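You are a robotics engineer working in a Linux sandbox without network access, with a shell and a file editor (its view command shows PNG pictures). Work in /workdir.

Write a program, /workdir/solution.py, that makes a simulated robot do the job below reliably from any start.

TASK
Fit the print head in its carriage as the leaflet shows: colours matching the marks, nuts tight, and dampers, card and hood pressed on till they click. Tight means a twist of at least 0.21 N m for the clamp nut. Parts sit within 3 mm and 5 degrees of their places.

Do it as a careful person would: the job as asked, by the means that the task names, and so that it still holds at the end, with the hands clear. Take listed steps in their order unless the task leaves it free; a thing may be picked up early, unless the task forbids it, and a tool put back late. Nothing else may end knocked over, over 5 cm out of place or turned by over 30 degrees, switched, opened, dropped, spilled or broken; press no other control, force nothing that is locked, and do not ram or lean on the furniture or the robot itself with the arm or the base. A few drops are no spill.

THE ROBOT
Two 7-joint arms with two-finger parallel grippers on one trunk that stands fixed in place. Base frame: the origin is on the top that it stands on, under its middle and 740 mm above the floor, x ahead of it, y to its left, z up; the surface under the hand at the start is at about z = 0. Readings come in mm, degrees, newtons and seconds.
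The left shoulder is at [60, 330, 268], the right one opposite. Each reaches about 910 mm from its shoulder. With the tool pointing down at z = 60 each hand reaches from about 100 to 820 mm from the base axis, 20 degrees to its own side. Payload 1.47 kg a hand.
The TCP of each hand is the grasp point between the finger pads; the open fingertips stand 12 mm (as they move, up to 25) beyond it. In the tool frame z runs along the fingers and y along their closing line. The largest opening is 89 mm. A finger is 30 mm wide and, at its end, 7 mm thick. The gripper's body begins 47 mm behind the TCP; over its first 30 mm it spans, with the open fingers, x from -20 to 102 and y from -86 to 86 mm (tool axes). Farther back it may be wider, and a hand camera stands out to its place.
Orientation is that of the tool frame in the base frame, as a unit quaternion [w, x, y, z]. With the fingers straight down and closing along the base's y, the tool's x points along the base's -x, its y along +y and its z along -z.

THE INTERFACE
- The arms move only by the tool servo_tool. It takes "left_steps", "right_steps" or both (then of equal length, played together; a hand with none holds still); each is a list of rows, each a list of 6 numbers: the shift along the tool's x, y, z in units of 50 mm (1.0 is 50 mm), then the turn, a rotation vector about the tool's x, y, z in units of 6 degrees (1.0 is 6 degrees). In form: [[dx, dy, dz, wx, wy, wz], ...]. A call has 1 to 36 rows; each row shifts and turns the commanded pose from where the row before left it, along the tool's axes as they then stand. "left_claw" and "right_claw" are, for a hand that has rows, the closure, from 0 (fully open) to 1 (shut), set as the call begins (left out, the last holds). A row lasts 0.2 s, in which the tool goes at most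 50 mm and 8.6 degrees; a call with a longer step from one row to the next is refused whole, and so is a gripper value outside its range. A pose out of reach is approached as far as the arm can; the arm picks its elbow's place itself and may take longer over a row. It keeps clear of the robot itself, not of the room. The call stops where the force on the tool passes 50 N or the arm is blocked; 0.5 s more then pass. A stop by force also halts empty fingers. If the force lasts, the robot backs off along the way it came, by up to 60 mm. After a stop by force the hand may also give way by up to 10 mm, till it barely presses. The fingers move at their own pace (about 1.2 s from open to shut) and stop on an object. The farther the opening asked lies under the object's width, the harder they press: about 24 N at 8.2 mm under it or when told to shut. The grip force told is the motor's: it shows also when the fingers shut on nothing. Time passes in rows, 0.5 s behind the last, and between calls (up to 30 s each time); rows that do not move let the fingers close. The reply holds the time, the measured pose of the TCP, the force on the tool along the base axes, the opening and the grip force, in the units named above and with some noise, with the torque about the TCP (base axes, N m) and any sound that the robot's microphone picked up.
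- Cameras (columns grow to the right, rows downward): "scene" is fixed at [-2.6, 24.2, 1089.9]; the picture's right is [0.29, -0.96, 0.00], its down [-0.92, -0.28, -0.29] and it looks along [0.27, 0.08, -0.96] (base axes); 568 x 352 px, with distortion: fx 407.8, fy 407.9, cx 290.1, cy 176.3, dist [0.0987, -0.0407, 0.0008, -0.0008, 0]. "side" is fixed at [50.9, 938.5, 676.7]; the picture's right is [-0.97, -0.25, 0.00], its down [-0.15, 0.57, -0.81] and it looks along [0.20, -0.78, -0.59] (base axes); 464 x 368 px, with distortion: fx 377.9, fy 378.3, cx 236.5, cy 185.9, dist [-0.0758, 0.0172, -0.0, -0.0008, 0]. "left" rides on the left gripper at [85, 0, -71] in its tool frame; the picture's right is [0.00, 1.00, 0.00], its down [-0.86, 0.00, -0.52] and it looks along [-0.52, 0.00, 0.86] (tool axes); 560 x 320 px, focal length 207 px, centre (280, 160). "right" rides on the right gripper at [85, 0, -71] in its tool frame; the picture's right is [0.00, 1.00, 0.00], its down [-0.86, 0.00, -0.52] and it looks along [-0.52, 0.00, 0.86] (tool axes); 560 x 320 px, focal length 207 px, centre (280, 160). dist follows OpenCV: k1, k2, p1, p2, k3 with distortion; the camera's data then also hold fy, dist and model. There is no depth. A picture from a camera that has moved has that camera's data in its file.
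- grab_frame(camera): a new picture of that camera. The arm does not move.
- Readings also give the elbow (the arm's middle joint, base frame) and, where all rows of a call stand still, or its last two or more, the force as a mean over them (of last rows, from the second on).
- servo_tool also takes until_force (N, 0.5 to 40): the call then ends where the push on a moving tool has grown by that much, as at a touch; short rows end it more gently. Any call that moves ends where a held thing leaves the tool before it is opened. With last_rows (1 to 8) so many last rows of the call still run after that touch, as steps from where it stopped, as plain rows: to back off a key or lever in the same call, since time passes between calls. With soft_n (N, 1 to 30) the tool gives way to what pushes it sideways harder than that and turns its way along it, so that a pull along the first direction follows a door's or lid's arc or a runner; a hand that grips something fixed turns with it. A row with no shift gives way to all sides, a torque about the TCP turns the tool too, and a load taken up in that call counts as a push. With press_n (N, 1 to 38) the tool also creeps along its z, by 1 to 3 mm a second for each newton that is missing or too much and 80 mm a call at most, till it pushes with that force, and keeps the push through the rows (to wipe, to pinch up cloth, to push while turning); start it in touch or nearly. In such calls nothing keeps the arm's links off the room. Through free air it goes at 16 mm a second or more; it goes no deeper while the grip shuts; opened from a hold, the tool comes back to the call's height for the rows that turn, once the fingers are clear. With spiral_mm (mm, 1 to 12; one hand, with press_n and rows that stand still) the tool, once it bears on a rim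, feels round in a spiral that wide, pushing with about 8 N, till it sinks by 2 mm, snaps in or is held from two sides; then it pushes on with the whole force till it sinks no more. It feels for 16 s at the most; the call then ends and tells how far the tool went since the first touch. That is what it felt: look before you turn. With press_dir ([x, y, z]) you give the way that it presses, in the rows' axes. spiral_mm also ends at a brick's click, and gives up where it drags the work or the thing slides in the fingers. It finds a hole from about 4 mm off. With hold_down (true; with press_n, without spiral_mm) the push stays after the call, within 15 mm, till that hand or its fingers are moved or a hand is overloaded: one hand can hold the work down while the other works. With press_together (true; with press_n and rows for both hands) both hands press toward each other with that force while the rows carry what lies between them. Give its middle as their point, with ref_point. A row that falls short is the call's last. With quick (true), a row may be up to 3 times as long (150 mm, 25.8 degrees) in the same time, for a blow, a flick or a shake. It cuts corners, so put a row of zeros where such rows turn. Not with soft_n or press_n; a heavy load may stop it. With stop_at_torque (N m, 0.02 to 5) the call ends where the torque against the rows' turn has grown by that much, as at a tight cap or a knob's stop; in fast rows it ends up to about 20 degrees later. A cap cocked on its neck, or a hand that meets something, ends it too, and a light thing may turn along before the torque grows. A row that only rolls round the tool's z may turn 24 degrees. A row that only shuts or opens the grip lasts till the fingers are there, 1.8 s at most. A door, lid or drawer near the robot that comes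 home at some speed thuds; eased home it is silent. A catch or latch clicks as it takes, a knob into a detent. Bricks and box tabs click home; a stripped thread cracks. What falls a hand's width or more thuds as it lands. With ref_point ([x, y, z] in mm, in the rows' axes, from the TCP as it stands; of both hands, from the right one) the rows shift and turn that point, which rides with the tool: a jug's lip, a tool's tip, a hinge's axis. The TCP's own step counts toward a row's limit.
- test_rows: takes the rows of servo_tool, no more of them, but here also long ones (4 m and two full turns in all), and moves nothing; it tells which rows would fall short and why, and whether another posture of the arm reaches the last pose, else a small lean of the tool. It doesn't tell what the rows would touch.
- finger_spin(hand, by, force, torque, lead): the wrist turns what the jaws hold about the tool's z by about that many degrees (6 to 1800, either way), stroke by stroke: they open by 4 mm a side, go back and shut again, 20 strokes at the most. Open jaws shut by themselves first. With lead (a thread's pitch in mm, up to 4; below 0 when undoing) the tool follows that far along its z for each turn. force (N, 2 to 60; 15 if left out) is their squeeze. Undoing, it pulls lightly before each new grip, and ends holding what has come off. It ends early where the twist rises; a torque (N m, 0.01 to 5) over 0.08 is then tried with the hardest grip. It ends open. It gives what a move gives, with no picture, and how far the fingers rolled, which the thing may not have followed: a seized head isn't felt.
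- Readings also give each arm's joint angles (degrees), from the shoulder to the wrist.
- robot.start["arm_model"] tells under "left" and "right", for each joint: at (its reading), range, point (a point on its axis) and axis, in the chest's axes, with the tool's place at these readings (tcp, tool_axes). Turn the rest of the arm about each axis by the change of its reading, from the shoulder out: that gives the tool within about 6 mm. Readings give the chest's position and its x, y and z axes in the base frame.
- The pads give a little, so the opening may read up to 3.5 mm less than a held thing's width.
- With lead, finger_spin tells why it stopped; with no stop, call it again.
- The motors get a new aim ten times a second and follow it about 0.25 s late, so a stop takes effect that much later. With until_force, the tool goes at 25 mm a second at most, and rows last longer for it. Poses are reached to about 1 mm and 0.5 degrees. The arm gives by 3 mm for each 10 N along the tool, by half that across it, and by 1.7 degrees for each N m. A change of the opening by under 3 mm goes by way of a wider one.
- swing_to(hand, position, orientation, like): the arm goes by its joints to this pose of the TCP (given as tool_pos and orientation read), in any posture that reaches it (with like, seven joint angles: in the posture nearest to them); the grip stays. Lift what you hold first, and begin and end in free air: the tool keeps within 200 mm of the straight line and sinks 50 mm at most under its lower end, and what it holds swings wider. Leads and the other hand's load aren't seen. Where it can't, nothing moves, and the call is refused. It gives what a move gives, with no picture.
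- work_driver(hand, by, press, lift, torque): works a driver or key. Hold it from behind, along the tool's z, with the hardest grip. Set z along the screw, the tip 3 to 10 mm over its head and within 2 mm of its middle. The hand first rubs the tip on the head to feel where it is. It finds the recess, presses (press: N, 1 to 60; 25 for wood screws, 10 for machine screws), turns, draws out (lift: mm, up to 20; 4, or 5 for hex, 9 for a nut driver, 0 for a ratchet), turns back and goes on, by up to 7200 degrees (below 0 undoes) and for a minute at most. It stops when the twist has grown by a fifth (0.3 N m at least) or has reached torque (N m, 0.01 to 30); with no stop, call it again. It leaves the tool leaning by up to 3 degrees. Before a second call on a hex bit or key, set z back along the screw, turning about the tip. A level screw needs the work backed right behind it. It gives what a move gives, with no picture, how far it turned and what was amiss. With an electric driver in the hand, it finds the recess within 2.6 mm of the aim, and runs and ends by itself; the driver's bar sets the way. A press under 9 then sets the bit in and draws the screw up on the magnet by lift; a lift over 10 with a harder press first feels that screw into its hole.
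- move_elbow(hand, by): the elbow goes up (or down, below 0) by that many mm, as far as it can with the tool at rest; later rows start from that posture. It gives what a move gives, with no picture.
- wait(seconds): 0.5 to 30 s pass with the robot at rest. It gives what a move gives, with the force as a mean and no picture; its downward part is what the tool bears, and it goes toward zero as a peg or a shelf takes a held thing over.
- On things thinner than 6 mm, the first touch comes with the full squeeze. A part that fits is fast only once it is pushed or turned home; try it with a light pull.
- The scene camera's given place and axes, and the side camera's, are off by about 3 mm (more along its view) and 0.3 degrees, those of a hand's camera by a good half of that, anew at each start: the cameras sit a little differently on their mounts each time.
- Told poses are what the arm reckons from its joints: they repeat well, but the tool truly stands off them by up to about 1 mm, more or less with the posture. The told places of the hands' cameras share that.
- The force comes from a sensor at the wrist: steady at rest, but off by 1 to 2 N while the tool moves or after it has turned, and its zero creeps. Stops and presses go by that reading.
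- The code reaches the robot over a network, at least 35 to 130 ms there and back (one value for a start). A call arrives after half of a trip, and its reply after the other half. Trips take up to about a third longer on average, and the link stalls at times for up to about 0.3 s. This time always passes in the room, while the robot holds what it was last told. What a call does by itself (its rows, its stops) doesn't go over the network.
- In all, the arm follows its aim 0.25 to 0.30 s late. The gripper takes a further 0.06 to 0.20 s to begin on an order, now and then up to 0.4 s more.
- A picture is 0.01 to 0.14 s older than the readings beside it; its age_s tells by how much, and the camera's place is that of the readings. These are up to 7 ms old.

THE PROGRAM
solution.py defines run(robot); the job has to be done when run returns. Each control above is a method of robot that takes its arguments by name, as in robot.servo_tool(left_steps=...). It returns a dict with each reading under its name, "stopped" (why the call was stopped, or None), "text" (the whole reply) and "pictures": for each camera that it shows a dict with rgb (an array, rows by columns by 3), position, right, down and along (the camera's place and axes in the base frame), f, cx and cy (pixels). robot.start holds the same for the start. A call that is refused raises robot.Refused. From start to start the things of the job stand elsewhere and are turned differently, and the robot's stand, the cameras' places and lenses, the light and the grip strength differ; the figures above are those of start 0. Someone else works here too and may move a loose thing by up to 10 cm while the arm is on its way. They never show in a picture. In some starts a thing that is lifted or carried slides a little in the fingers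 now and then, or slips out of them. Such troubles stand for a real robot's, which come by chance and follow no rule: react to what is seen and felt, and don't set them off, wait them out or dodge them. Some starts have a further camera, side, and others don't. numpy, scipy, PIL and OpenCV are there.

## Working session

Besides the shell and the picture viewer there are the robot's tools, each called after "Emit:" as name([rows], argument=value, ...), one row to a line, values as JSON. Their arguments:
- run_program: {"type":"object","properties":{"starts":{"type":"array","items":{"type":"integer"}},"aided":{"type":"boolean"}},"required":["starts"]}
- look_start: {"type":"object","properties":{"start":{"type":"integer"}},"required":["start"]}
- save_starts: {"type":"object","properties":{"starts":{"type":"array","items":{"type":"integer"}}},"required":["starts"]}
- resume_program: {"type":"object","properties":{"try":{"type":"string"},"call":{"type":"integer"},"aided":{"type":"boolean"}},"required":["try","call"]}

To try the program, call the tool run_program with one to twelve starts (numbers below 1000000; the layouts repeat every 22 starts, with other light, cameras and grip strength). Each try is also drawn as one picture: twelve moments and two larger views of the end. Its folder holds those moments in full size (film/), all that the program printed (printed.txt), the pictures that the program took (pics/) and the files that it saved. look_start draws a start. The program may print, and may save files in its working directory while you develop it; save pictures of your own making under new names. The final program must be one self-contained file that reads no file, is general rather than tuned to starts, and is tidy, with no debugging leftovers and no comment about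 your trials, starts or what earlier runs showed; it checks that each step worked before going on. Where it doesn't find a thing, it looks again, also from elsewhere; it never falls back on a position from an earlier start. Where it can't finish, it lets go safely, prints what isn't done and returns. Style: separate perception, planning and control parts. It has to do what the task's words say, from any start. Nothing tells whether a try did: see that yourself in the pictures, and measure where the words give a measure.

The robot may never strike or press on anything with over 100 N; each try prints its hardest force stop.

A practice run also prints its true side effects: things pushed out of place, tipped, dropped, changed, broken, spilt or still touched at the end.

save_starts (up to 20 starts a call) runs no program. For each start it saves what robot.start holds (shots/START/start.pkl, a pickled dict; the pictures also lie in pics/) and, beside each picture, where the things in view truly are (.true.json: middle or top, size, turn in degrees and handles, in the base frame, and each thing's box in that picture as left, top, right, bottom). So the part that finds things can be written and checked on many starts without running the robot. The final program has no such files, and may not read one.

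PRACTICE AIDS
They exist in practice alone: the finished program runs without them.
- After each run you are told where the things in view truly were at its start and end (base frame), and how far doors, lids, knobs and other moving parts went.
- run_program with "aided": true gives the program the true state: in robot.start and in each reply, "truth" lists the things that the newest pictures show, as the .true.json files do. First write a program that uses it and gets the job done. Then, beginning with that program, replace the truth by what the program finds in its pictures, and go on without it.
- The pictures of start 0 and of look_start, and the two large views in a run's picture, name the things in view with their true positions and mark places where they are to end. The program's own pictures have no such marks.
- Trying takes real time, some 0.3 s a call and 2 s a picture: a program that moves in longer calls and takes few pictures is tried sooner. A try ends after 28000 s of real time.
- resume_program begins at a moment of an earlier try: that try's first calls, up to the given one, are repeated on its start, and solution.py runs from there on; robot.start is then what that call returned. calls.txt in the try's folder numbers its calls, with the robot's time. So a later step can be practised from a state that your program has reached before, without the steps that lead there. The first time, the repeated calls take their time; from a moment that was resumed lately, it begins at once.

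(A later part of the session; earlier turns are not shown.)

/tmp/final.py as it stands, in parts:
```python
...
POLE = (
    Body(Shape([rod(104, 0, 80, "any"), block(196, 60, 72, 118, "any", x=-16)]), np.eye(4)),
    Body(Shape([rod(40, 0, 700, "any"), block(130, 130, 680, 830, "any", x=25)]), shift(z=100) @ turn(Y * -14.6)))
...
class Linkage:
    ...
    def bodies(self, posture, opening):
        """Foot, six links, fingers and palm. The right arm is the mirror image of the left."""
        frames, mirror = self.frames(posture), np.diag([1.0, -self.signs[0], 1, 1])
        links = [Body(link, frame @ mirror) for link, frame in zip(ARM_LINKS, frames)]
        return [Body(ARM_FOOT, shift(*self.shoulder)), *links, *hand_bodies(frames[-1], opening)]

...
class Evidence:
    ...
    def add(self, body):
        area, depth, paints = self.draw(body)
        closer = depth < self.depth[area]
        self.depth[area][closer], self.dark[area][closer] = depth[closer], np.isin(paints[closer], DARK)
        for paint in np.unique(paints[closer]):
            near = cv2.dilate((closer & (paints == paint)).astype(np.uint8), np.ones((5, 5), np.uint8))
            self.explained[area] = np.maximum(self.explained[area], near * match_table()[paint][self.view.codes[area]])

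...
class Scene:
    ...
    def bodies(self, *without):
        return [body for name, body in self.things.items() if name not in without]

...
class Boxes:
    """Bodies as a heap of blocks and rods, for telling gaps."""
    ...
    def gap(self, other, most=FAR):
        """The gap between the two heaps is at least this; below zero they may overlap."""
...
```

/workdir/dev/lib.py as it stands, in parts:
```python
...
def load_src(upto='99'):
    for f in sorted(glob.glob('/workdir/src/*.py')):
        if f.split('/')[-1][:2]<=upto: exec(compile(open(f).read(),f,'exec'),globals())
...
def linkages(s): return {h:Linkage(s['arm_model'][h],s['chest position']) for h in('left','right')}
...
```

```bash
cd /workdir && export OMP_NUM_THREADS=1 OPENBLAS_NUM_THREADS=1 && cat > dev/ref2.py <<'E'
exec(open('/workdir/dev/lib.py').read()); load_src('39')
for f in sorted(glob.glob('/workdir/runs/'+sys.argv[1]+'/rec.pkl')):
    st,calls=pickle.load(open(f,'rb')); rd=dict(st); K=linkages(st); last=None
    for n,(name,k,r) in enumerate(calls,1):
        if name=='swing_to' and isinstance(r,str):
            h=k['hand']; o='left' if h=='right' else 'right'; q=np.array(k['like'])
            A=K[h].bodies(q,rd[h+'_opening']); B=K[o].bodies(np.array(rd[o+'_joint angles']),rd[o+'_opening'])
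            pr=min((round(Boxes([a]).gap(Boxes([b]),200)),i,j) for i,a in enumerate(A) for j,b in enumerate(B))
            ps=min((round(Boxes([a]).gap(Boxes([b]),200)),i+6,j) for i,a in enumerate(A[6:]) for j,b in enumerate(A[:4]))
            pp=min((round(Boxes([a]).gap(Boxes([b]),200)),i,j) for i,a in enumerate(A) for j,b in enumerate(POLE))
            print(f.split('/')[-2][9:],n,h[0],np.round(rd[h+'_joint angles']).astype(int),'->',q.round().astype(int),'other',pr,'self',ps,'pole',pp,r[:18])
        if not isinstance(r,str): rd.update({a:b for a,b in r.items() if a!='pictures'})
print(K['left'].limits)
E
python3 dev/ref2.py '013*'; grep -n -B3 "no free way" runs/013_start{58,63,55}/trace.txt | cut -c1-150 | head -60
```

```text
50 254 r [113 -24 -18 144 117 -21 -12] -> [ 86   1  -6 120  57  19 -86] other (32, 7, 1) self (200, 6, 0) pole (150, 5, 1) it found no way th
50 255 r [113 -24 -18 144 117 -21 -12] -> [100 -12 -12 132  87  -1 -49] other (65, 7, 1) self (200, 6, 0) pole (87, 5, 1) it found no way th
50 258 r [103 -12 -15 132  88  -2 -51] -> [ 86   1  -6 120  57  19 -86] other (32, 7, 1) self (200, 6, 0) pole (150, 5, 1) it found no way th
50 297 l [  71  -33  -38  158  155  -52 -111] -> [  51  -31  -18  159   78   -1 -107] other (200, 0, 0) self (131, 6, 1) pole (200, 0, 0) it found no way th
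50 299 l [  61  -32  -28  158  116  -27 -109] -> [  51  -31  -18  159   78   -1 -107] other (200, 0, 0) self (131, 6, 1) pole (200, 0, 0) it found no way th
55 79 l [ 17 -28 -22  94 -10 111 -84] -> [-20 -35   0 132   0  83 -97] other (-25, 2, 8) self (190, 8, 1) pole (174, 2, 1) it found no way th
55 81 l [ -1 -31 -12 113  -6  97 -91] -> [-20 -35   0 132   0  83 -97] other (-25, 2, 8) self (190, 8, 1) pole (174, 2, 1) it found no way th
55 82 l [ -1 -31 -12 113  -6  97 -91] -> [-10 -33  -6 123  -3  90 -94] other (-8, 2, 8) self (200, 6, 0) pole (179, 2, 1) it found no way th
55 84 l [ -5 -32  -9 118  -4  94 -92] -> [-10 -33  -6 123  -3  90 -94] other (-8, 2, 8) self (200, 6, 0) pole (179, 2, 1) it found no way th
55 213 r [ 94 -50  28 130   4  92 -38] -> [100 -39  38 162  -2  94 -14] other (100, 7, 8) self (16, 7, 0) pole (92, 8, 1) it found no way th
55 215 r [ 96 -45  34 146   1  92 -26] -> [100 -39  38 162  -2  94 -14] other (99, 7, 8) self (16, 7, 0) pole (92, 8, 1) it found no way th
55 217 r [ 97 -42  36 154   0  93 -20] -> [100 -39  38 162  -2  94 -14] other (99, 7, 8) self (16, 7, 0) pole (92, 8, 1) it found no way th
55 410 r [ 87 -52   2 143   2  89  14] -> [146 -45  31 140  -7 125  27] other (200, 0, 0) self (13, 7, 1) pole (200, 0, 0) it found no way th
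55 412 r [113 -49  19 141  -2 107  19] -> [146 -45  31 140  -7 125  27] other (200, 0, 0) self (13, 7, 1) pole (200, 0, 0) it found no way th
55 414 r [127 -48  27 140  -4 116  21] -> [146 -45  31 140  -7 125  27] other (200, 0, 0) self (13, 7, 1) pole (200, 0, 0) it found no way th
55 416 r [133 -48  31 140  -5 120  22] -> [146 -45  31 140  -7 125  27] other (200, 0, 0) self (13, 7, 1) pole (200, 0, 0) it found no way th
57 54 l [ 57 -31 -59 158 142 -46 -47] -> [ 43 -27 -31 159  70  -2  12] other (200, 0, 0) self (118, 6, 1) pole (197, 2, 1) it found no way th
57 56 l [ 50 -28 -44 158 108 -24 -18] -> [ 43 -27 -31 159  70  -2  12] other (200, 0, 0) self (118, 6, 1) pole (197, 2, 1) it found no way th
57 145 l [  60  -39  -17  165  114   -5 -135] -> [  61  -29  -26  167  161  -41 -160] other (200, 0, 0) self (11, 6, 1) pole (193, 8, 0) it found no way th
57 147 l [  62  -35  -23  167  135  -24 -145] -> [  61  -29  -26  167  161  -41 -160] other (200, 0, 0) self (11, 6, 1) pole (193, 8, 0) it found no way th
57 326 l [ 113  -35  -33  160  157  -52 -134] -> [ 70 -31 -16 160  79  -2 -31] other (169, 8, 8) self (130, 6, 1) pole (200, 0, 0) it found no way th
57 328 l [ 91 -33 -25 160 118 -27 -83] -> [ 70 -31 -16 160  79  -2 -31] other (169, 8, 8) self (130, 6, 1) pole (200, 0, 0) it found no way th
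58 117 r [ 73   2 -29 135  15  59 105] -> [ 89 -42   5 161  -4  99  23] other (200, 0, 0) self (15, 7, 0) pole (55, 6, 1) it found no way th
58 119 r [ 79 -20  -9 148   6  79  63] -> [ 89 -42   5 161  -4  99  23] other (200, 0, 0) self (15, 7, 0) pole (55, 6, 1) it found no way th
58 121 r [ 83 -31  -2 155   1  89  43] -> [ 89 -42   5 161  -4  99  23] other (200, 0, 0) self (15, 7, 0) pole (55, 6, 1) it found no way th
58 123 r [ 85 -37   3 158  -1  94  32] -> [ 89 -42   5 161  -4  99  23] other (200, 0, 0) self (15, 7, 0) pole (55, 6, 1) it found no way th
58 151 r [ 67  28   8 108  38  46  71] -> [ 56 -35 -20 157   3 103 -59] other (200, 0, 0) self (13, 7, 1) pole (134, 8, 0) it found no way th
58 153 r [ 57  -4  -1 132  21  74   6] -> [ 56 -35 -20 157   3 103 -59] other (200, 0, 0) self (13, 7, 1) pole (134, 8, 0) it found no way th
58 155 r [ 53 -19  -6 144  13  89 -28] -> [ 56 -35 -20 157   3 103 -59] other (200, 0, 0) self (13, 7, 1) pole (134, 8, 0) it found no way th
58 157 r [ 52 -27 -11 150   9  96 -44] -> [ 56 -35 -20 157   3 103 -59] other (200, 0, 0) self (13, 7, 1) pole (134, 8, 0) it found no way th
59 334 r [125 -33  14 173 -14  59  13] -> [ 66 -23   1 163  -5  82 -65] other (200, 0, 0) self (13, 7, 0) pole (75, 8, 0) it found no way th
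59 336 r [ 94 -28   9 168  -8  70 -27] -> [ 66 -23   1 163  -5  82 -65] other (200, 0, 0) self (13, 7, 0) pole (75, 8, 0) it found no way th
59 338 r [ 79 -26   6 165  -6  76 -47] -> [ 66 -23   1 163  -5  82 -65] other (200, 0, 0) self (13, 7, 0) pole (75, 8, 0) it found no way th
59 340 r [ 73 -24   3 164  -6  79 -56] -> [ 66 -23   1 163  -5  82 -65] other (200, 0, 0) self (13, 7, 0) pole (75, 8, 0) it found no way th
59 433 r [107 -14  -5 142 128 -53  96] -> [ 71 -12  -6 127  67  12  69] other (158, 8, 2) self (200, 6, 0) pole (200, 0, 0) it found no way th
59 435 r [ 87 -13  -3 135  97 -20  83] -> [ 71 -12  -6 127  67  12  69] other (158, 8, 2) self (200, 6, 0) pole (200, 0, 0) it found no way th
61 170 l [  59  -39  -11  164  120   -7 -134] -> [  54  -29  -17  166  168  -43 -152] other (200, 0, 0) self (15, 8, 1) pole (183, 8, 0) it found no way th
61 172 l [  60  -35  -16  166  140  -26 -139] -> [  54  -29  -17  166  168  -43 -152] other (200, 0, 0) self (15, 8, 1) pole (183, 8, 0) it found no way th
61 188 l [  59  -39  -11  164  118   -7 -140] -> [  54  -29  -17  165  168  -43 -152] other (200, 0, 0) self (15, 8, 1) pole (183, 8, 0) it found no way th
61 190 l [  59  -34  -15  166  140  -25 -141] -> [  54  -29  -17  165  168  -43 -152] other (200, 0, 0) self (15, 8, 1) pole (183, 8, 0) it found no way th
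61 206 l [  58  -39  -10  164  121   -7 -142] -> [  54  -29  -17  166  168  -43 -152] other (200, 0, 0) self (15, 8, 1) pole (183, 8, 0) it found no way th
61 208 l [  59  -35  -15  166  140  -26 -142] -> [  54  -29  -17  166  168  -43 -152] other (200, 0, 0) self (15, 8, 1) pole (183, 8, 0) it found no way th
61 224 l [  58  -39  -10  164  119   -6 -140] -> [  54  -29  -17  166  168  -43 -152] other (200, 0, 0) self (15, 8, 1) pole (183, 8, 0) it found no way th
61 226 l [  59  -34  -15  166  140  -25 -143] -> [  54  -29  -17  166  168  -43 -152] other (200, 0, 0) self (15, 8, 1) pole (183, 8, 0) it found no way th
61 242 l [  59  -39  -11  164  119   -7 -141] -> [  54  -29  -17  166  168  -43 -152] other (200, 0, 0) self (15, 8, 1) pole (183, 8, 0) it found no way th
61 244 l [  60  -35  -15  166  140  -26 -142] -> [  54  -29  -17  166  168  -43 -152] other (200, 0, 0) self (15, 8, 1) pole (183, 8, 0) it found no way th
[[-175. -116. -175.   -3. -175.  -95. -175.]
 [ 175.  118.  175.  181.  175.  178.  175.]]
runs/013_start58/trace.txt-680-  = examine magenta (104.9,103.1,19.9)y-35.1t0.0 L0.74 S0.87 M0.77 
runs/013_start58/trace.txt-681- = next_move magenta plan[magenta right c7.6 lean0/0 g(-5.0,0.0,41.7) op38/42] [3s]
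runs/013_start58/trace.txt-682- > take 
runs/013_start58/trace.txt:683:  !! travel there is no free way
runs/013_start58/trace.txt-684- > put_back 
runs/013_start58/trace.txt-685-> advance magenta
runs/013_start58/trace.txt-686- > locate magenta
runs/013_start58/trace.txt:687:  !! travel there is no free way
runs/013_start58/trace.txt-688-> advance magenta
runs/013_start58/trace.txt-689- > locate magenta
runs/013_start58/trace.txt:690:  !! travel there is no free way
runs/013_start58/trace.txt-691-> advance magenta
runs/013_start58/trace.txt-692- > locate magenta
runs/013_start58/trace.txt:693:  !! travel there is no free way
runs/013_start58/trace.txt-694-> advance magenta
runs/013_start58/trace.txt-695- > locate magenta
runs/013_start58/trace.txt:696:  !! travel there is no free way
--
runs/013_start63/trace.txt-687- > put_back 
runs/013_start63/trace.txt-688-> advance white
runs/013_start63/trace.txt-689- > locate white
runs/013_start63/trace.txt:690:  !! travel there is no free way
runs/013_start63/trace.txt-691-> advance white
runs/013_start63/trace.txt-692- > locate white
runs/013_start63/trace.txt:693:  !! travel there is no free way
```

```bash
cd /workdir && export OMP_NUM_THREADS=1 OPENBLAS_NUM_THREADS=1 && cat > dev/ref3.py <<'E'
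exec(open('/workdir/dev/lib.py').read()); load_src('39')
import collections
T=collections.defaultdict(list)
for f in sorted(glob.glob('/workdir/runs/01[03-9]*/rec.pkl')):
    st,calls=pickle.load(open(f,'rb')); rd=dict(st); K=linkages(st); seen=set()
    for n,(name,k,r) in enumerate(calls,1):
        if name=='swing_to':
            h=k['hand']; o='left' if h=='right' else 'right'; q=np.array(k['like']); ref=isinstance(r,str)
            off=not ref and np.abs(q-r[h+'_joint angles']).max()>8
            if tuple(q.round()) not in seen:
                seen.add(tuple(q.round()))
                A=K[h].bodies(q,rd[h+'_opening']); B=K[o].bodies(np.array(rd[o+'_joint angles']),rd[o+'_opening'])
                m='R' if ref else 'o' if off else ''
                if Boxes(A[6:]).gap(Boxes(A[:4]),60)<60:
                    ps=min((round(Boxes([a]).gap(Boxes([b]),200)),i+6,j) for i,a in enumerate(A[6:]) for j,b in enumerate(A[:4])); T['self',ps[1:]].append((ps[0],m))
                if Boxes(A[2:]).gap(Boxes(B),50)<50:
                    ps=min((round(Boxes([a]).gap(Boxes([b]),200)),i,j) for i,a in enumerate(A) for j,b in enumerate(B)); T['other',ps[1:]].append((ps[0],m))
                if Boxes(A[2:]).gap(Boxes(POLE),40)<40:
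                    ps=min((round(Boxes([a]).gap(Boxes([b]),200)),i,j) for i,a in enumerate(A) for j,b in enumerate(POLE)); T['pole',ps[1:]].append((ps[0],m))
                if q[5]<22: T['q6',0].append((round(q[5]),m+'/%d'%q[4]))
        if not isinstance(r,str): rd.update({a:b for a,b in r.items() if a!='pictures'})
for k in sorted(T,key=str): print(k,' '.join(f'{g}{m}' for g,m in sorted(set(T[k])) if k[0]!='q6' or abs(int(m.split('/')[1]))>40))
E
python3 dev/ref3.py; grep "swing" runs/013_start64/trace.txt | tail -14|cut -c1-130; grep "swing" runs/013_start58/trace.txt | tail -14 | cut -c1-130;  grep "swing l" runs/013_start58/trace.txt | tail -1; cat dev/t3.py
```

```text
('other', (1, 8)) 14 25 27
('other', (2, 8)) -25R -8R 1 9 11 12 15 20 22 24 26 33 34 48
('other', (5, 6)) 37
('other', (5, 8)) 10 29 36 46
('other', (6, 2)) -34R -18R -11R 16 30 31 36 39 45 46 48
('other', (6, 8)) 18 21o 27 29 30 31 33 35 37 38 38o 39 40 42 46 48 49
('other', (7, 0)) 46
('other', (7, 1)) 32R 47
('other', (7, 4)) 29
('other', (7, 5)) 33
('other', (7, 6)) 32 38 40 42
('other', (7, 8)) 39o
('other', (8, 0)) 29 32 37 39
('other', (8, 1)) 19 20 21 22 23 25 27 31 32 34 36 42 43 45
('other', (8, 2)) -41R -30R -23R -21R -20R -16R -14R -13 -13R -11R -10 -9R -7R -6R -3 -2R -1 0 0R 2 2R 3 5R 6 7R 8 8R 9 11 12 13 14 15 16 17 19 20 21 22 23 24 25 26 27 28 29 31 32 33 34 35 36 37 38 39o 40 41 42 43 45 48 49 50
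('other', (8, 6)) 19 24 30 39 40 42
('other', (8, 8)) 43
('pole', (4, 1)) 34 37
('pole', (5, 1)) 14 22 29 31
('pole', (6, 1)) 21 23 29 40
('pole', (7, 0)) 19 22 23 24 25 26 27o 28 29 31 32 32o 35 36 38 39
('pole', (7, 1)) 29
('pole', (8, 0)) 17 21 23 24 28 29o 30 32 34 36 39 40
('pole', (8, 1)) 13 16 18o 19 21 23 25 27 31 32 33 34 35 36 37 37o 38 39 40
('q6', 0) -77/-154 -67/77 -65/60 -61R/64 -60R/-164 -54/126 -53/-148 -52/144 -52/155 -52/157 -51/151 -51/153 -51/158 -51R/156 -50/154 -50/156 -48/133 -47/143 -47/158 -46/139 -46/147 -45/-141 -45/142 -45/147 -45/153 -44/-142 -44/-155 -44/150 -44/154 -44/156 -43/147 -43/157 -43R/167 -42/155 -42/158 -41R/160 -36o/-115 -29/-121 -28/-121 -28/108 -28/112 -28/114 -28/116 -27/116 -27/117 -27R/116 -25/119 -25/133 -25/143 -25/144 -24/106 -23/137 -22/109 -22/115 -21/105 -21/116 -21/97 -20/-113 -20/110 -17/90 -17/94 -17/95 -16/95 -16/96 -14/97 -14/98 -13/88 -13/99 -12/109 -11/-75 -11/-77 -11/101 -11/95 -10/105 -10/110 -10/88 -10/91 -8/-94 -8/91 -7/126 -7o/125 -7o/126 -6o/120 -5/79 -5R/72 -5R/75 -5R/76 -4/60 -4/82 -2R/70 -2R/78 -1/94 -1R/77 -1R/86 0R/76 0R/79 2R/70 2R/73 3/-77 3/-79 3R/73 4R/-75 5/-81 6/70 8/77 9/72 10/71 11/72 11/81 12/76 12/77 12/79 12R/67 15/-73 19R/56 20/77 21/43 21/72
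('self', (6, 1)) 11R 21 26 27 31 32 38 39 53
('self', (6, 2)) 44
('self', (7, 0)) 13R 15R 16 16R 23 32 38
('self', (7, 1)) 13R 25 29 42 53 54
('self', (7, 2)) 14
('self', (8, 0)) 15 35 57 58 59
('self', (8, 1)) 13 15R 16 17 20 23 26 27 27R 28 29 33 38 44 45 46 47 48 49 50 51 52 53 54 55 56 57 58 59 60 60o
('self', (8, 2)) -16R -3 13 28 31 56
 #17 swing l  t22 p(377.8,-115.3,170.0) F(-0.1,-0.3,-0.7) op88.8 q(56,18,-2,104,1,58,144)
 #20 swing l  t27 p(341.6,227.5,326.8) F(-0.3,-0.2,0.2) op88.8 q(18,-35,2,132,1,83,143)
 #22 swing r  t31 p(355.9,-198.7,170.2) F(0.0,-0.3,0.6) op88.8 q(24,-25,-0,151,-0,54,144)
 #25 swing r  t35 p(416.4,-182.2,170.7) F(-0.3,-0.2,1.5) op88.8 q(23,-12,-0,139,0,52,52)
 #28 swing r  t38 p(400.1,-121.3,170.8) F(-0.2,0.0,1.2) op88.8 q(33,-9,-2,137,-1,52,-28)
 #31 swing r  t42 p(340.2,-137.9,170.2) F(0.1,0.2,0.9) op88.8 q(34,-21,1,148,0,53,-116)
 #34 swing r  t48 p(108.8,-114.9,314.3) F(0.1,0.2,0.0) op88.8 q(77,-52,0,143,0,89,-116)
 #35 swing r  t50 p(-51.4,-138.8,314.2) F(-0.1,0.0,0.0) op88.8 q(119,-52,1,143,1,89,-117)
  #37 swing l  t64 p(114.8,-190.6,116.5) F(-0.1,-0.4,-0.5) op88.8 q(78,18,7,114,-2,49,116)
  #40 swing l  t70 p(184.9,-78.2,347.7) F(-0.1,-0.4,-0.2) op88.8 q(69,-10,4,108,1,82,-32)
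  #41 swing l  t72 p(140.8,-218.9,107.0) F(-0.4,-0.5,0.0) op88.8 q(72,30,1,99,26,63,-32)
#44 swing l  t105 p(125.2,118.8,314.2) F(0.3,-0.1,-0.3) op88.8 q(71,-52,1,143,1,89,-33)
#45 swing l  t107 p(-109.6,188.1,484.4) F(-0.1,0.1,0.2) op88.8 q(135,-39,2,106,2,112,-34)
#46 swing l  t109 p(-109.6,187.6,314.4) F(0.0,-0.6,0.5) op88.8 q(136,-52,2,143,2,89,-34)
  #296 swing l  t799 p(297.9,1.1,120.2) F(0.2,-0.8,1.2) op40.0 q(54,-2,0,139,-0,44,-95)
  #300 swing l  t804 p(323.8,-4.8,120.0) F(0.1,0.6,-0.7) op88.3 q(50,1,2,135,-0,44,-8) OFF(40,1,12,135,-0,44,-8)
  #304 swing l  t812 p(314.8,11.2,101.5) F(0.4,-0.1,-0.2) op45.6 q(48,0,3,140,0,40,152) OFF(25,0,27,140,-0,40,152)
 #313 swing l  t825 p(356.2,229.8,137.4) F(0.1,0.8,-1.3) op30.1 q(18,-24,1,156,0,48,64)
  #326 swing l  t844 p(185.3,136.2,119.6) F(0.3,0.3,-0.4) op41.9 q(57,-44,0,172,-0,52,27)
  #330 swing l  t849 p(159.6,129.0,120.2) F(0.1,-1.4,0.6) op88.7 q(64,-46,-0,173,-1,53,-56)
  #333 swing l  t855 p(159.8,128.7,200.6) F(0.2,-0.9,1.3) op88.7 q(64,-53,-0,162,-0,70,-56)
  #334 swing l  t857 p(-51.2,138.8,314.5) F(0.2,-2.4,2.2) op88.7 q(118,-52,2,143,1,89,-57)
  #336 swing r  t861 p(164.2,145.3,101.8) F(-2.4,6.0,-3.6) op45.6 q(75,13,3,123,-1,44,76)
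 #345 swing r  t873 p(336.9,210.1,137.1) F(0.1,-0.2,-0.3) op30.1 q(65,31,-3,89,2,60,17)
  #358 swing l  t892 p(-170.8,136.9,326.7) F(0.4,-3.4,2.4) op88.7 q(136,-35,3,132,2,83,-59)
  #359 swing r  t894 p(120.8,112.1,120.2) F(0.0,0.2,-0.1) op41.9 q(78,4,4,131,-1,45,53)
  #363 swing r  t899 p(95.8,118.7,119.9) F(1.0,-2.3,1.0) op88.3 q(95,5,-10,130,1,45,-36)
#366 swing r  t933 p(267.6,-254.5,314.5) F(0.2,-0.2,0.0) op88.3 q(20,-52,-0,143,0,89,-35)
  #358 swing l  t892 p(-170.8,136.9,326.7) F(0.4,-3.4,2.4) op88.7 q(136,-35,3,132,2,83,-59)
exec(open('/workdir/dev/lib.py').read()); load_src('39')
class A: pass
def mock(k):
    s=start(k); T=truth_of(k); sc=Scene(); K=linkages(s); arms=[]
    for h in K: a=A(); a.name=h; a.linkage=K[h]; a.posture=np.array(s[h+'_joint angles']); a.opening=88; arms.append(a)
    ly=T['leaflet']['yaw']
    C=flat_pose(368,-170,-45) if ly>-60 else (flat_pose(290,170,-90) if k in(12,18) else flat_pose(340,220,-90)) if ly>-110 else flat_pose(326,128 if k==11 else 198,-135)
    sc.things['carriage']=Body(SHAPES['carriage'],C); sc.bench=((-630,630),(-380,420))
    for n,t in T.items():
        if n=='leaflet': sc.things[n]=Body(LEAFLET_STAND,flat_pose(*t['centre'][:2],t['yaw'])@shift(y=-91)@turn(X*62)); continue
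        sh=SHAPES[kind_of(n)]; lie=(0,0,0); yaw=t['yaw']
        if t['tilt']>45: lie=(0,90,0) if t['foot_top_z'][1]<27 else (90,0,0)
        elif n in INKS and t['size'][0]>t['size'][1]: yaw+=90
        sc.things[n]=Body(sh,flat_pose(*t['centre'][:2],yaw)@resting(sh,lie))
    return sc,arms
if __name__=='__main__':
  for k in map(int,sys.argv[1:]):
    sc,arms=mock(k); P=Planner(sc,arms); busy=min(arms,key=lambda a:norm(a.linkage.shoulder-place_of(sc.carriage))); out=str(k); t0=time.time()
    def go(a,q,load=None):
        global out
        S=P.space(a,load and n); r=S.route(a.posture,q,a.opening,load)
        if r is None: print("   X",k,n,a.name,a.posture.round(),S.gaps(a.posture,a.opening,load).round(),q.round(),S.gaps(q,a.opening,load).round(),P.other(a).posture[:2].round(),np.min([S.gaps(a.posture+(q-a.posture)*f,a.opening,load) for f in np.linspace(0,1,30)],0).round())
        a.posture=q
        out+='X' if r is None else '' if len(r)==1 else str(len(r))
    def way(a,n): go(P.other(a),P.parkings(P.other(a),[middle_of(sc.things[e]) for e in (n,'carriage')])[0])
    for n in SEATS:
        for i in range(3):
            t=time.time(); p=P.next_move(n,busy); t=time.time()-t; d=p and p.name==n and sc.misfit(n,p.target)[0]<1
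            if p is None: out+=f' {n}:FAIL'; break
            busy=a=p.arm; out+=f" {n[:2]}{'' if d else '>'}{a.name[0].upper()}{p.cost:.0f}"+(f'/{lean_of(p.pick.tool):.0f}/{lean_of(p.put.tool):.0f}' if not d else '')+('f' if abs(p.pick.posture[4])>80 else '')+(f'({t:.0f}s)' if t>3 else '')+':'
            way(a,n); a.opening=88; ls=P.looks(a,middle_of(sc.things[n]),200,2); out+='l'*(2-len(ls))
            for q in ls: go(a,q)
            go(P.other(a),p.parking); a.opening=p.pick.opening; go(a,p.pick.posture); a.opening=p.grasp.width; out+='.'; go(a,p.put.posture,Body(sc.things[n].shape,inverse(p.grasp.pose)))
            sc.things[p.name]=Body(sc.things[p.name].shape,p.target); d and sc.fitted.add(n)
            if d: break
    import re; print(re.sub(r' \w\w[LR][1-7]:[2.]*(?= |$)','',out),round(time.time()-t0),flush=True)
```

```bash
cd /workdir && grep -n -A6 "locate hood" runs/013_start45/trace.txt | cut -c1-150; grep "swing l" runs/013_start45/trace.txt | tail -2; echo; grep -n -B22 -A3 "nut 1 is not fast" runs/013_start55/trace.txt | grep -v judged | cut -c1-210; echo; grep -n -B12 "missed the nut" runs/013_start{63,45}/trace.txt -h | grep -v judged | cut -c1-200; echo;  grep -h -B5 -A2 "heard: pop" runs/013_start{59,63}/trace.txt | grep -v judged | cut -c1-230
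```

```text
816: > locate hood
817-  #416 swing r  t931 p(415.3,-436.0,217.2) F(-0.1,0.1,0.0) op0.0 q(-40,-19,24,136,2,62,73)
818-  #417 swing r  t933 p(209.9,-590.3,326.5) F(0.0,0.3,0.2) op0.0 q(-58,-35,-1,132,-1,83,73)
819-  !! find_anywhere TypeError cannot unpack non-iterable int object
820-Traceback (most recent call last):
821-  File "solution.py", line 2203, in run
822-    try: _run(rec)
 #84 swing l  t138 p(371.4,-173.1,118.4) F(0.1,0.0,-1.2) op55.9 q(61,30,-3,96,2,55,12)
  #96 swing l  t157 p(267.5,254.2,314.7) F(0.1,-0.1,-0.1) op68.3 q(20,-52,0,143,0,89,12)

273-  = slid nut 1 None 
274-  = carriage_in nut 1 (325.1,128.5,-0.0)(0.0,0.0,-44.9) 
275-  #140 servo r {'until_force': 5.0} t221 p(384.6,188.4,88.8) F(0.1,-0.3,-0.6) op27.9  H=11.1 held(0.5,-0.0,29.7)(0.0,0.1,30.0)
276-  = line_up  (384.8,188.4,77.7)(0.0,0.1,-44.9) 
277-  #141 servo r {'until_force': 5.0} t222 p(385.4,188.3,83.9) F(-0.1,0.1,0.6) op27.9  stopped in row 5 (right hand): TOUCH H=6.2 held(0.5,-0.0,29.7)(0.0,0.1,30.0)
278- > finish 
279-  #142 finge r {'by': 1800, 'force': 20, 'torque': 0.3, 'lead': 1.0} t286 p(384.6,187.8,82.7) F(-1.1,0.0,-0.4) op42.0  fingers rolled: 1070.0 strokes: 7
280-  #143 finge r {'by': 1800, 'force': 20, 'torque': 0.3, 'lead': 1.0} t348 p(384.9,188.0,82.6) F(-1.0,-0.3,-0.3) op42.0  fingers rolled: 900.0 strokes: 6
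281-  #144 finge r {'by': 1800, 'force': 20, 'torque': 0.3, 'lead': 1.0} t382 p(384.8,188.2,82.3) F(-0.5,0.0,0.0) op42.4  fingers rolled: 205.0 strokes: 4 stopped: the twist at the wrist rose to the torque aske
282-  = tighten  False 
283-  #145 servo r {'right_claw': 0.55} t384 p(384.8,188.2,82.3) F(-0.4,0.0,0.2) op40.5 
284-  #146 servo r {'until_force': 15.0} t387 p(384.4,187.7,142.8) F(-0.2,-0.1,-0.1) op40.5 
285:  !! finish Mishap the nut 1 is not fast
286- > put_back 
287-> advance nut 1
288- > locate nut 1

293- > take 
294-  #160 swing l  t407 p(21.5,111.8,315.2) F(0.1,-0.4,0.3) op88.8 q(100,-52,0,143,-0,89,-159)
295-  #161 servo r {'right_claw': 0.51} t409 p(268.2,-254.0,314.7) F(1.7,0.3,0.2) op44.4 
296-  #162 swing r  t411 p(372.2,10.1,301.7) F(2.2,0.8,0.3) op44.4 q(40,-3,8,108,-1,75,56)
297-  #163 swing r  t414 p(227.9,304.9,90.8) F(1.8,0.2,0.3) op44.4 q(72,45,4,75,-4,60,12)
298-  #165 pic right
300-  = follow nut 2 (227.7,306.5,9.7)y124.7t0.0 
301-  #167 servo r {'until_force': 5.0} t419 p(228.3,306.3,31.1) F(-0.2,-0.2,-0.1) op44.4 
302-  #168 servo r {'right_claw': 1.0} t421 p(228.0,306.4,30.1) F(-0.1,0.0,0.0) op0.0 
303-  #169 servo r {'right_claw': 0.51} t423 p(228.0,306.4,30.1) F(0.0,0.0,0.0) op43.7 
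304-  #170 servo r {'until_force': 15.0} t426 p(227.8,305.7,90.0) F(0.1,0.2,-0.1) op43.7 
305:  !! take Mishap the fingers missed the nut 2
--
189-  = examine nut (272.1,-216.3,9.7)y-129.1t0.0 L0.93 S0.72 M0.68 
190- = next_move nut 1 plan[nut 1 right c6.0 lean0/0 g(0.0,0.0,30.0) op44/35] 
191- > take 
192-  #103 servo r {'right_claw': 0.51} t168 p(287.9,-206.7,110.0) F(0.2,-0.4,-0.1) op43.9 
193-  #104 swing r  t170 p(272.2,-216.7,90.1) F(0.0,-0.5,0.0) op43.9 q(30,-34,-2,172,-2,42,-52)
194-  #106 pic right
196-  = follow nut 1 (271.4,-215.1,9.7)y-129.1t0.0 
197-  #108 servo r {'until_force': 5.0} t174 p(271.7,-214.8,30.5) F(0.4,-0.1,0.0) op43.9 
198-  #109 servo r {'right_claw': 1.0} t176 p(271.2,-214.9,30.2) F(0.1,-0.4,-0.2) op0.0 
199-  #110 servo r {'right_claw': 0.51} t177 p(271.2,-214.9,30.1) F(0.3,-0.4,0.0) op43.2 
200-  #111 servo r {'until_force': 15.0} t180 p(272.0,-216.1,89.8) F(0.3,0.5,0.1) op43.2 
201:  !! take Mishap the fingers missed the nut 1

  = carriage_in black (325.4,198.0,-0.0)(-0.0,0.0,-44.8) 
  #213 servo l {'until_force': 5.0} t662 p(356.3,229.6,94.9) F(0.2,0.2,-0.1) op30.0  H=13.1 held(-0.2,-0.1,41.8)(0.0,0.0,-0.0)
  = line_up  (356.2,229.1,81.8)(0.0,0.0,-44.8) 
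  #214 servo l {'until_force': 5.0} t665 p(356.2,229.4,82.0) F(-0.1,0.2,0.7) op30.0  heard: snap stopped in row 9 (left hand): TOUCH H=0.2 held(-0.2,-0.1,41.8)(0.0,0.0,-0.0)
 > finish 
  #215 servo l {'until_force': 12} t667 p(356.6,229.1,82.0) F(0.0,-0.2,0.0) op30.0  heard: pop stopped in row 5 (left hand): TOUCH H=0.2 held(-0.2,-0.1,41.8)(0.0,0.0,-0.0)
  = click_home  True 
  #216 servo l {'left_claw': 0.53} t668 p(356.6,229.1,81.8) F(-0.1,-0.2,0.2) op42.0 
--
  = line_up  (325.7,198.2,81.4)(0.0,0.0,-44.8) 
  #472 servo l {'until_force': 5.0} t1063 p(325.9,197.6,81.5) F(2.5,-3.7,-3.5) op48.8  heard: snap stopped in row 6 (left hand): TOUCH H=0.1 held(0.2,0.2,33.4)(0.0,-0.0,0.1)
 > finish 
  #473 servo l {'until_force': 12} t1064 p(326.0,197.5,81.5) F(-1.8,1.8,2.3) op48.8  stopped in row 4 (left hand): TOUCH H=0.1 held(0.2,0.2,33.4)(0.0,-0.0,0.1)
  = click_home  True 
  #474 servo l {'left_claw': 0.31} t1066 p(325.8,197.7,81.3) F(0.1,0.0,0.0) op60.7  heard: pop
  #475 servo l {'until_force': 15.0} t1069 p(325.6,198.3,142.2) F(0.0,-0.2,0.2) op60.7 
  #477 pic left
```

```bash
cd /workdir && export OMP_NUM_THREADS=1 OPENBLAS_NUM_THREADS=1 && grep -n "hood\|peg" runs/013_start45/trace.txt | cut -c1-150
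```

```text
32: = find_anywhere peg board (570.6,-364.7,8.0)y-47.7t0.0 L0.83 S0.73 M0.68 
35: = find_anywhere hood (250.6,-18.6,18.9)y-154.8t0.0 L0.51 S0.87 M0.73 
56:  = examine hood (250.2,-18.1,18.9)y25.7t0.0 L0.12 S0.75 M0.40 
124:  = examine hood (250.8,-19.1,18.9)y25.3t0.0 L0.54 S0.76 M0.68 
484:  = find_anywhere hood (980.6,-134.7,24.7)y137.1t90.0 L0.80 S0.44 M0.49 
815:> advance hood
816: > locate hood
```

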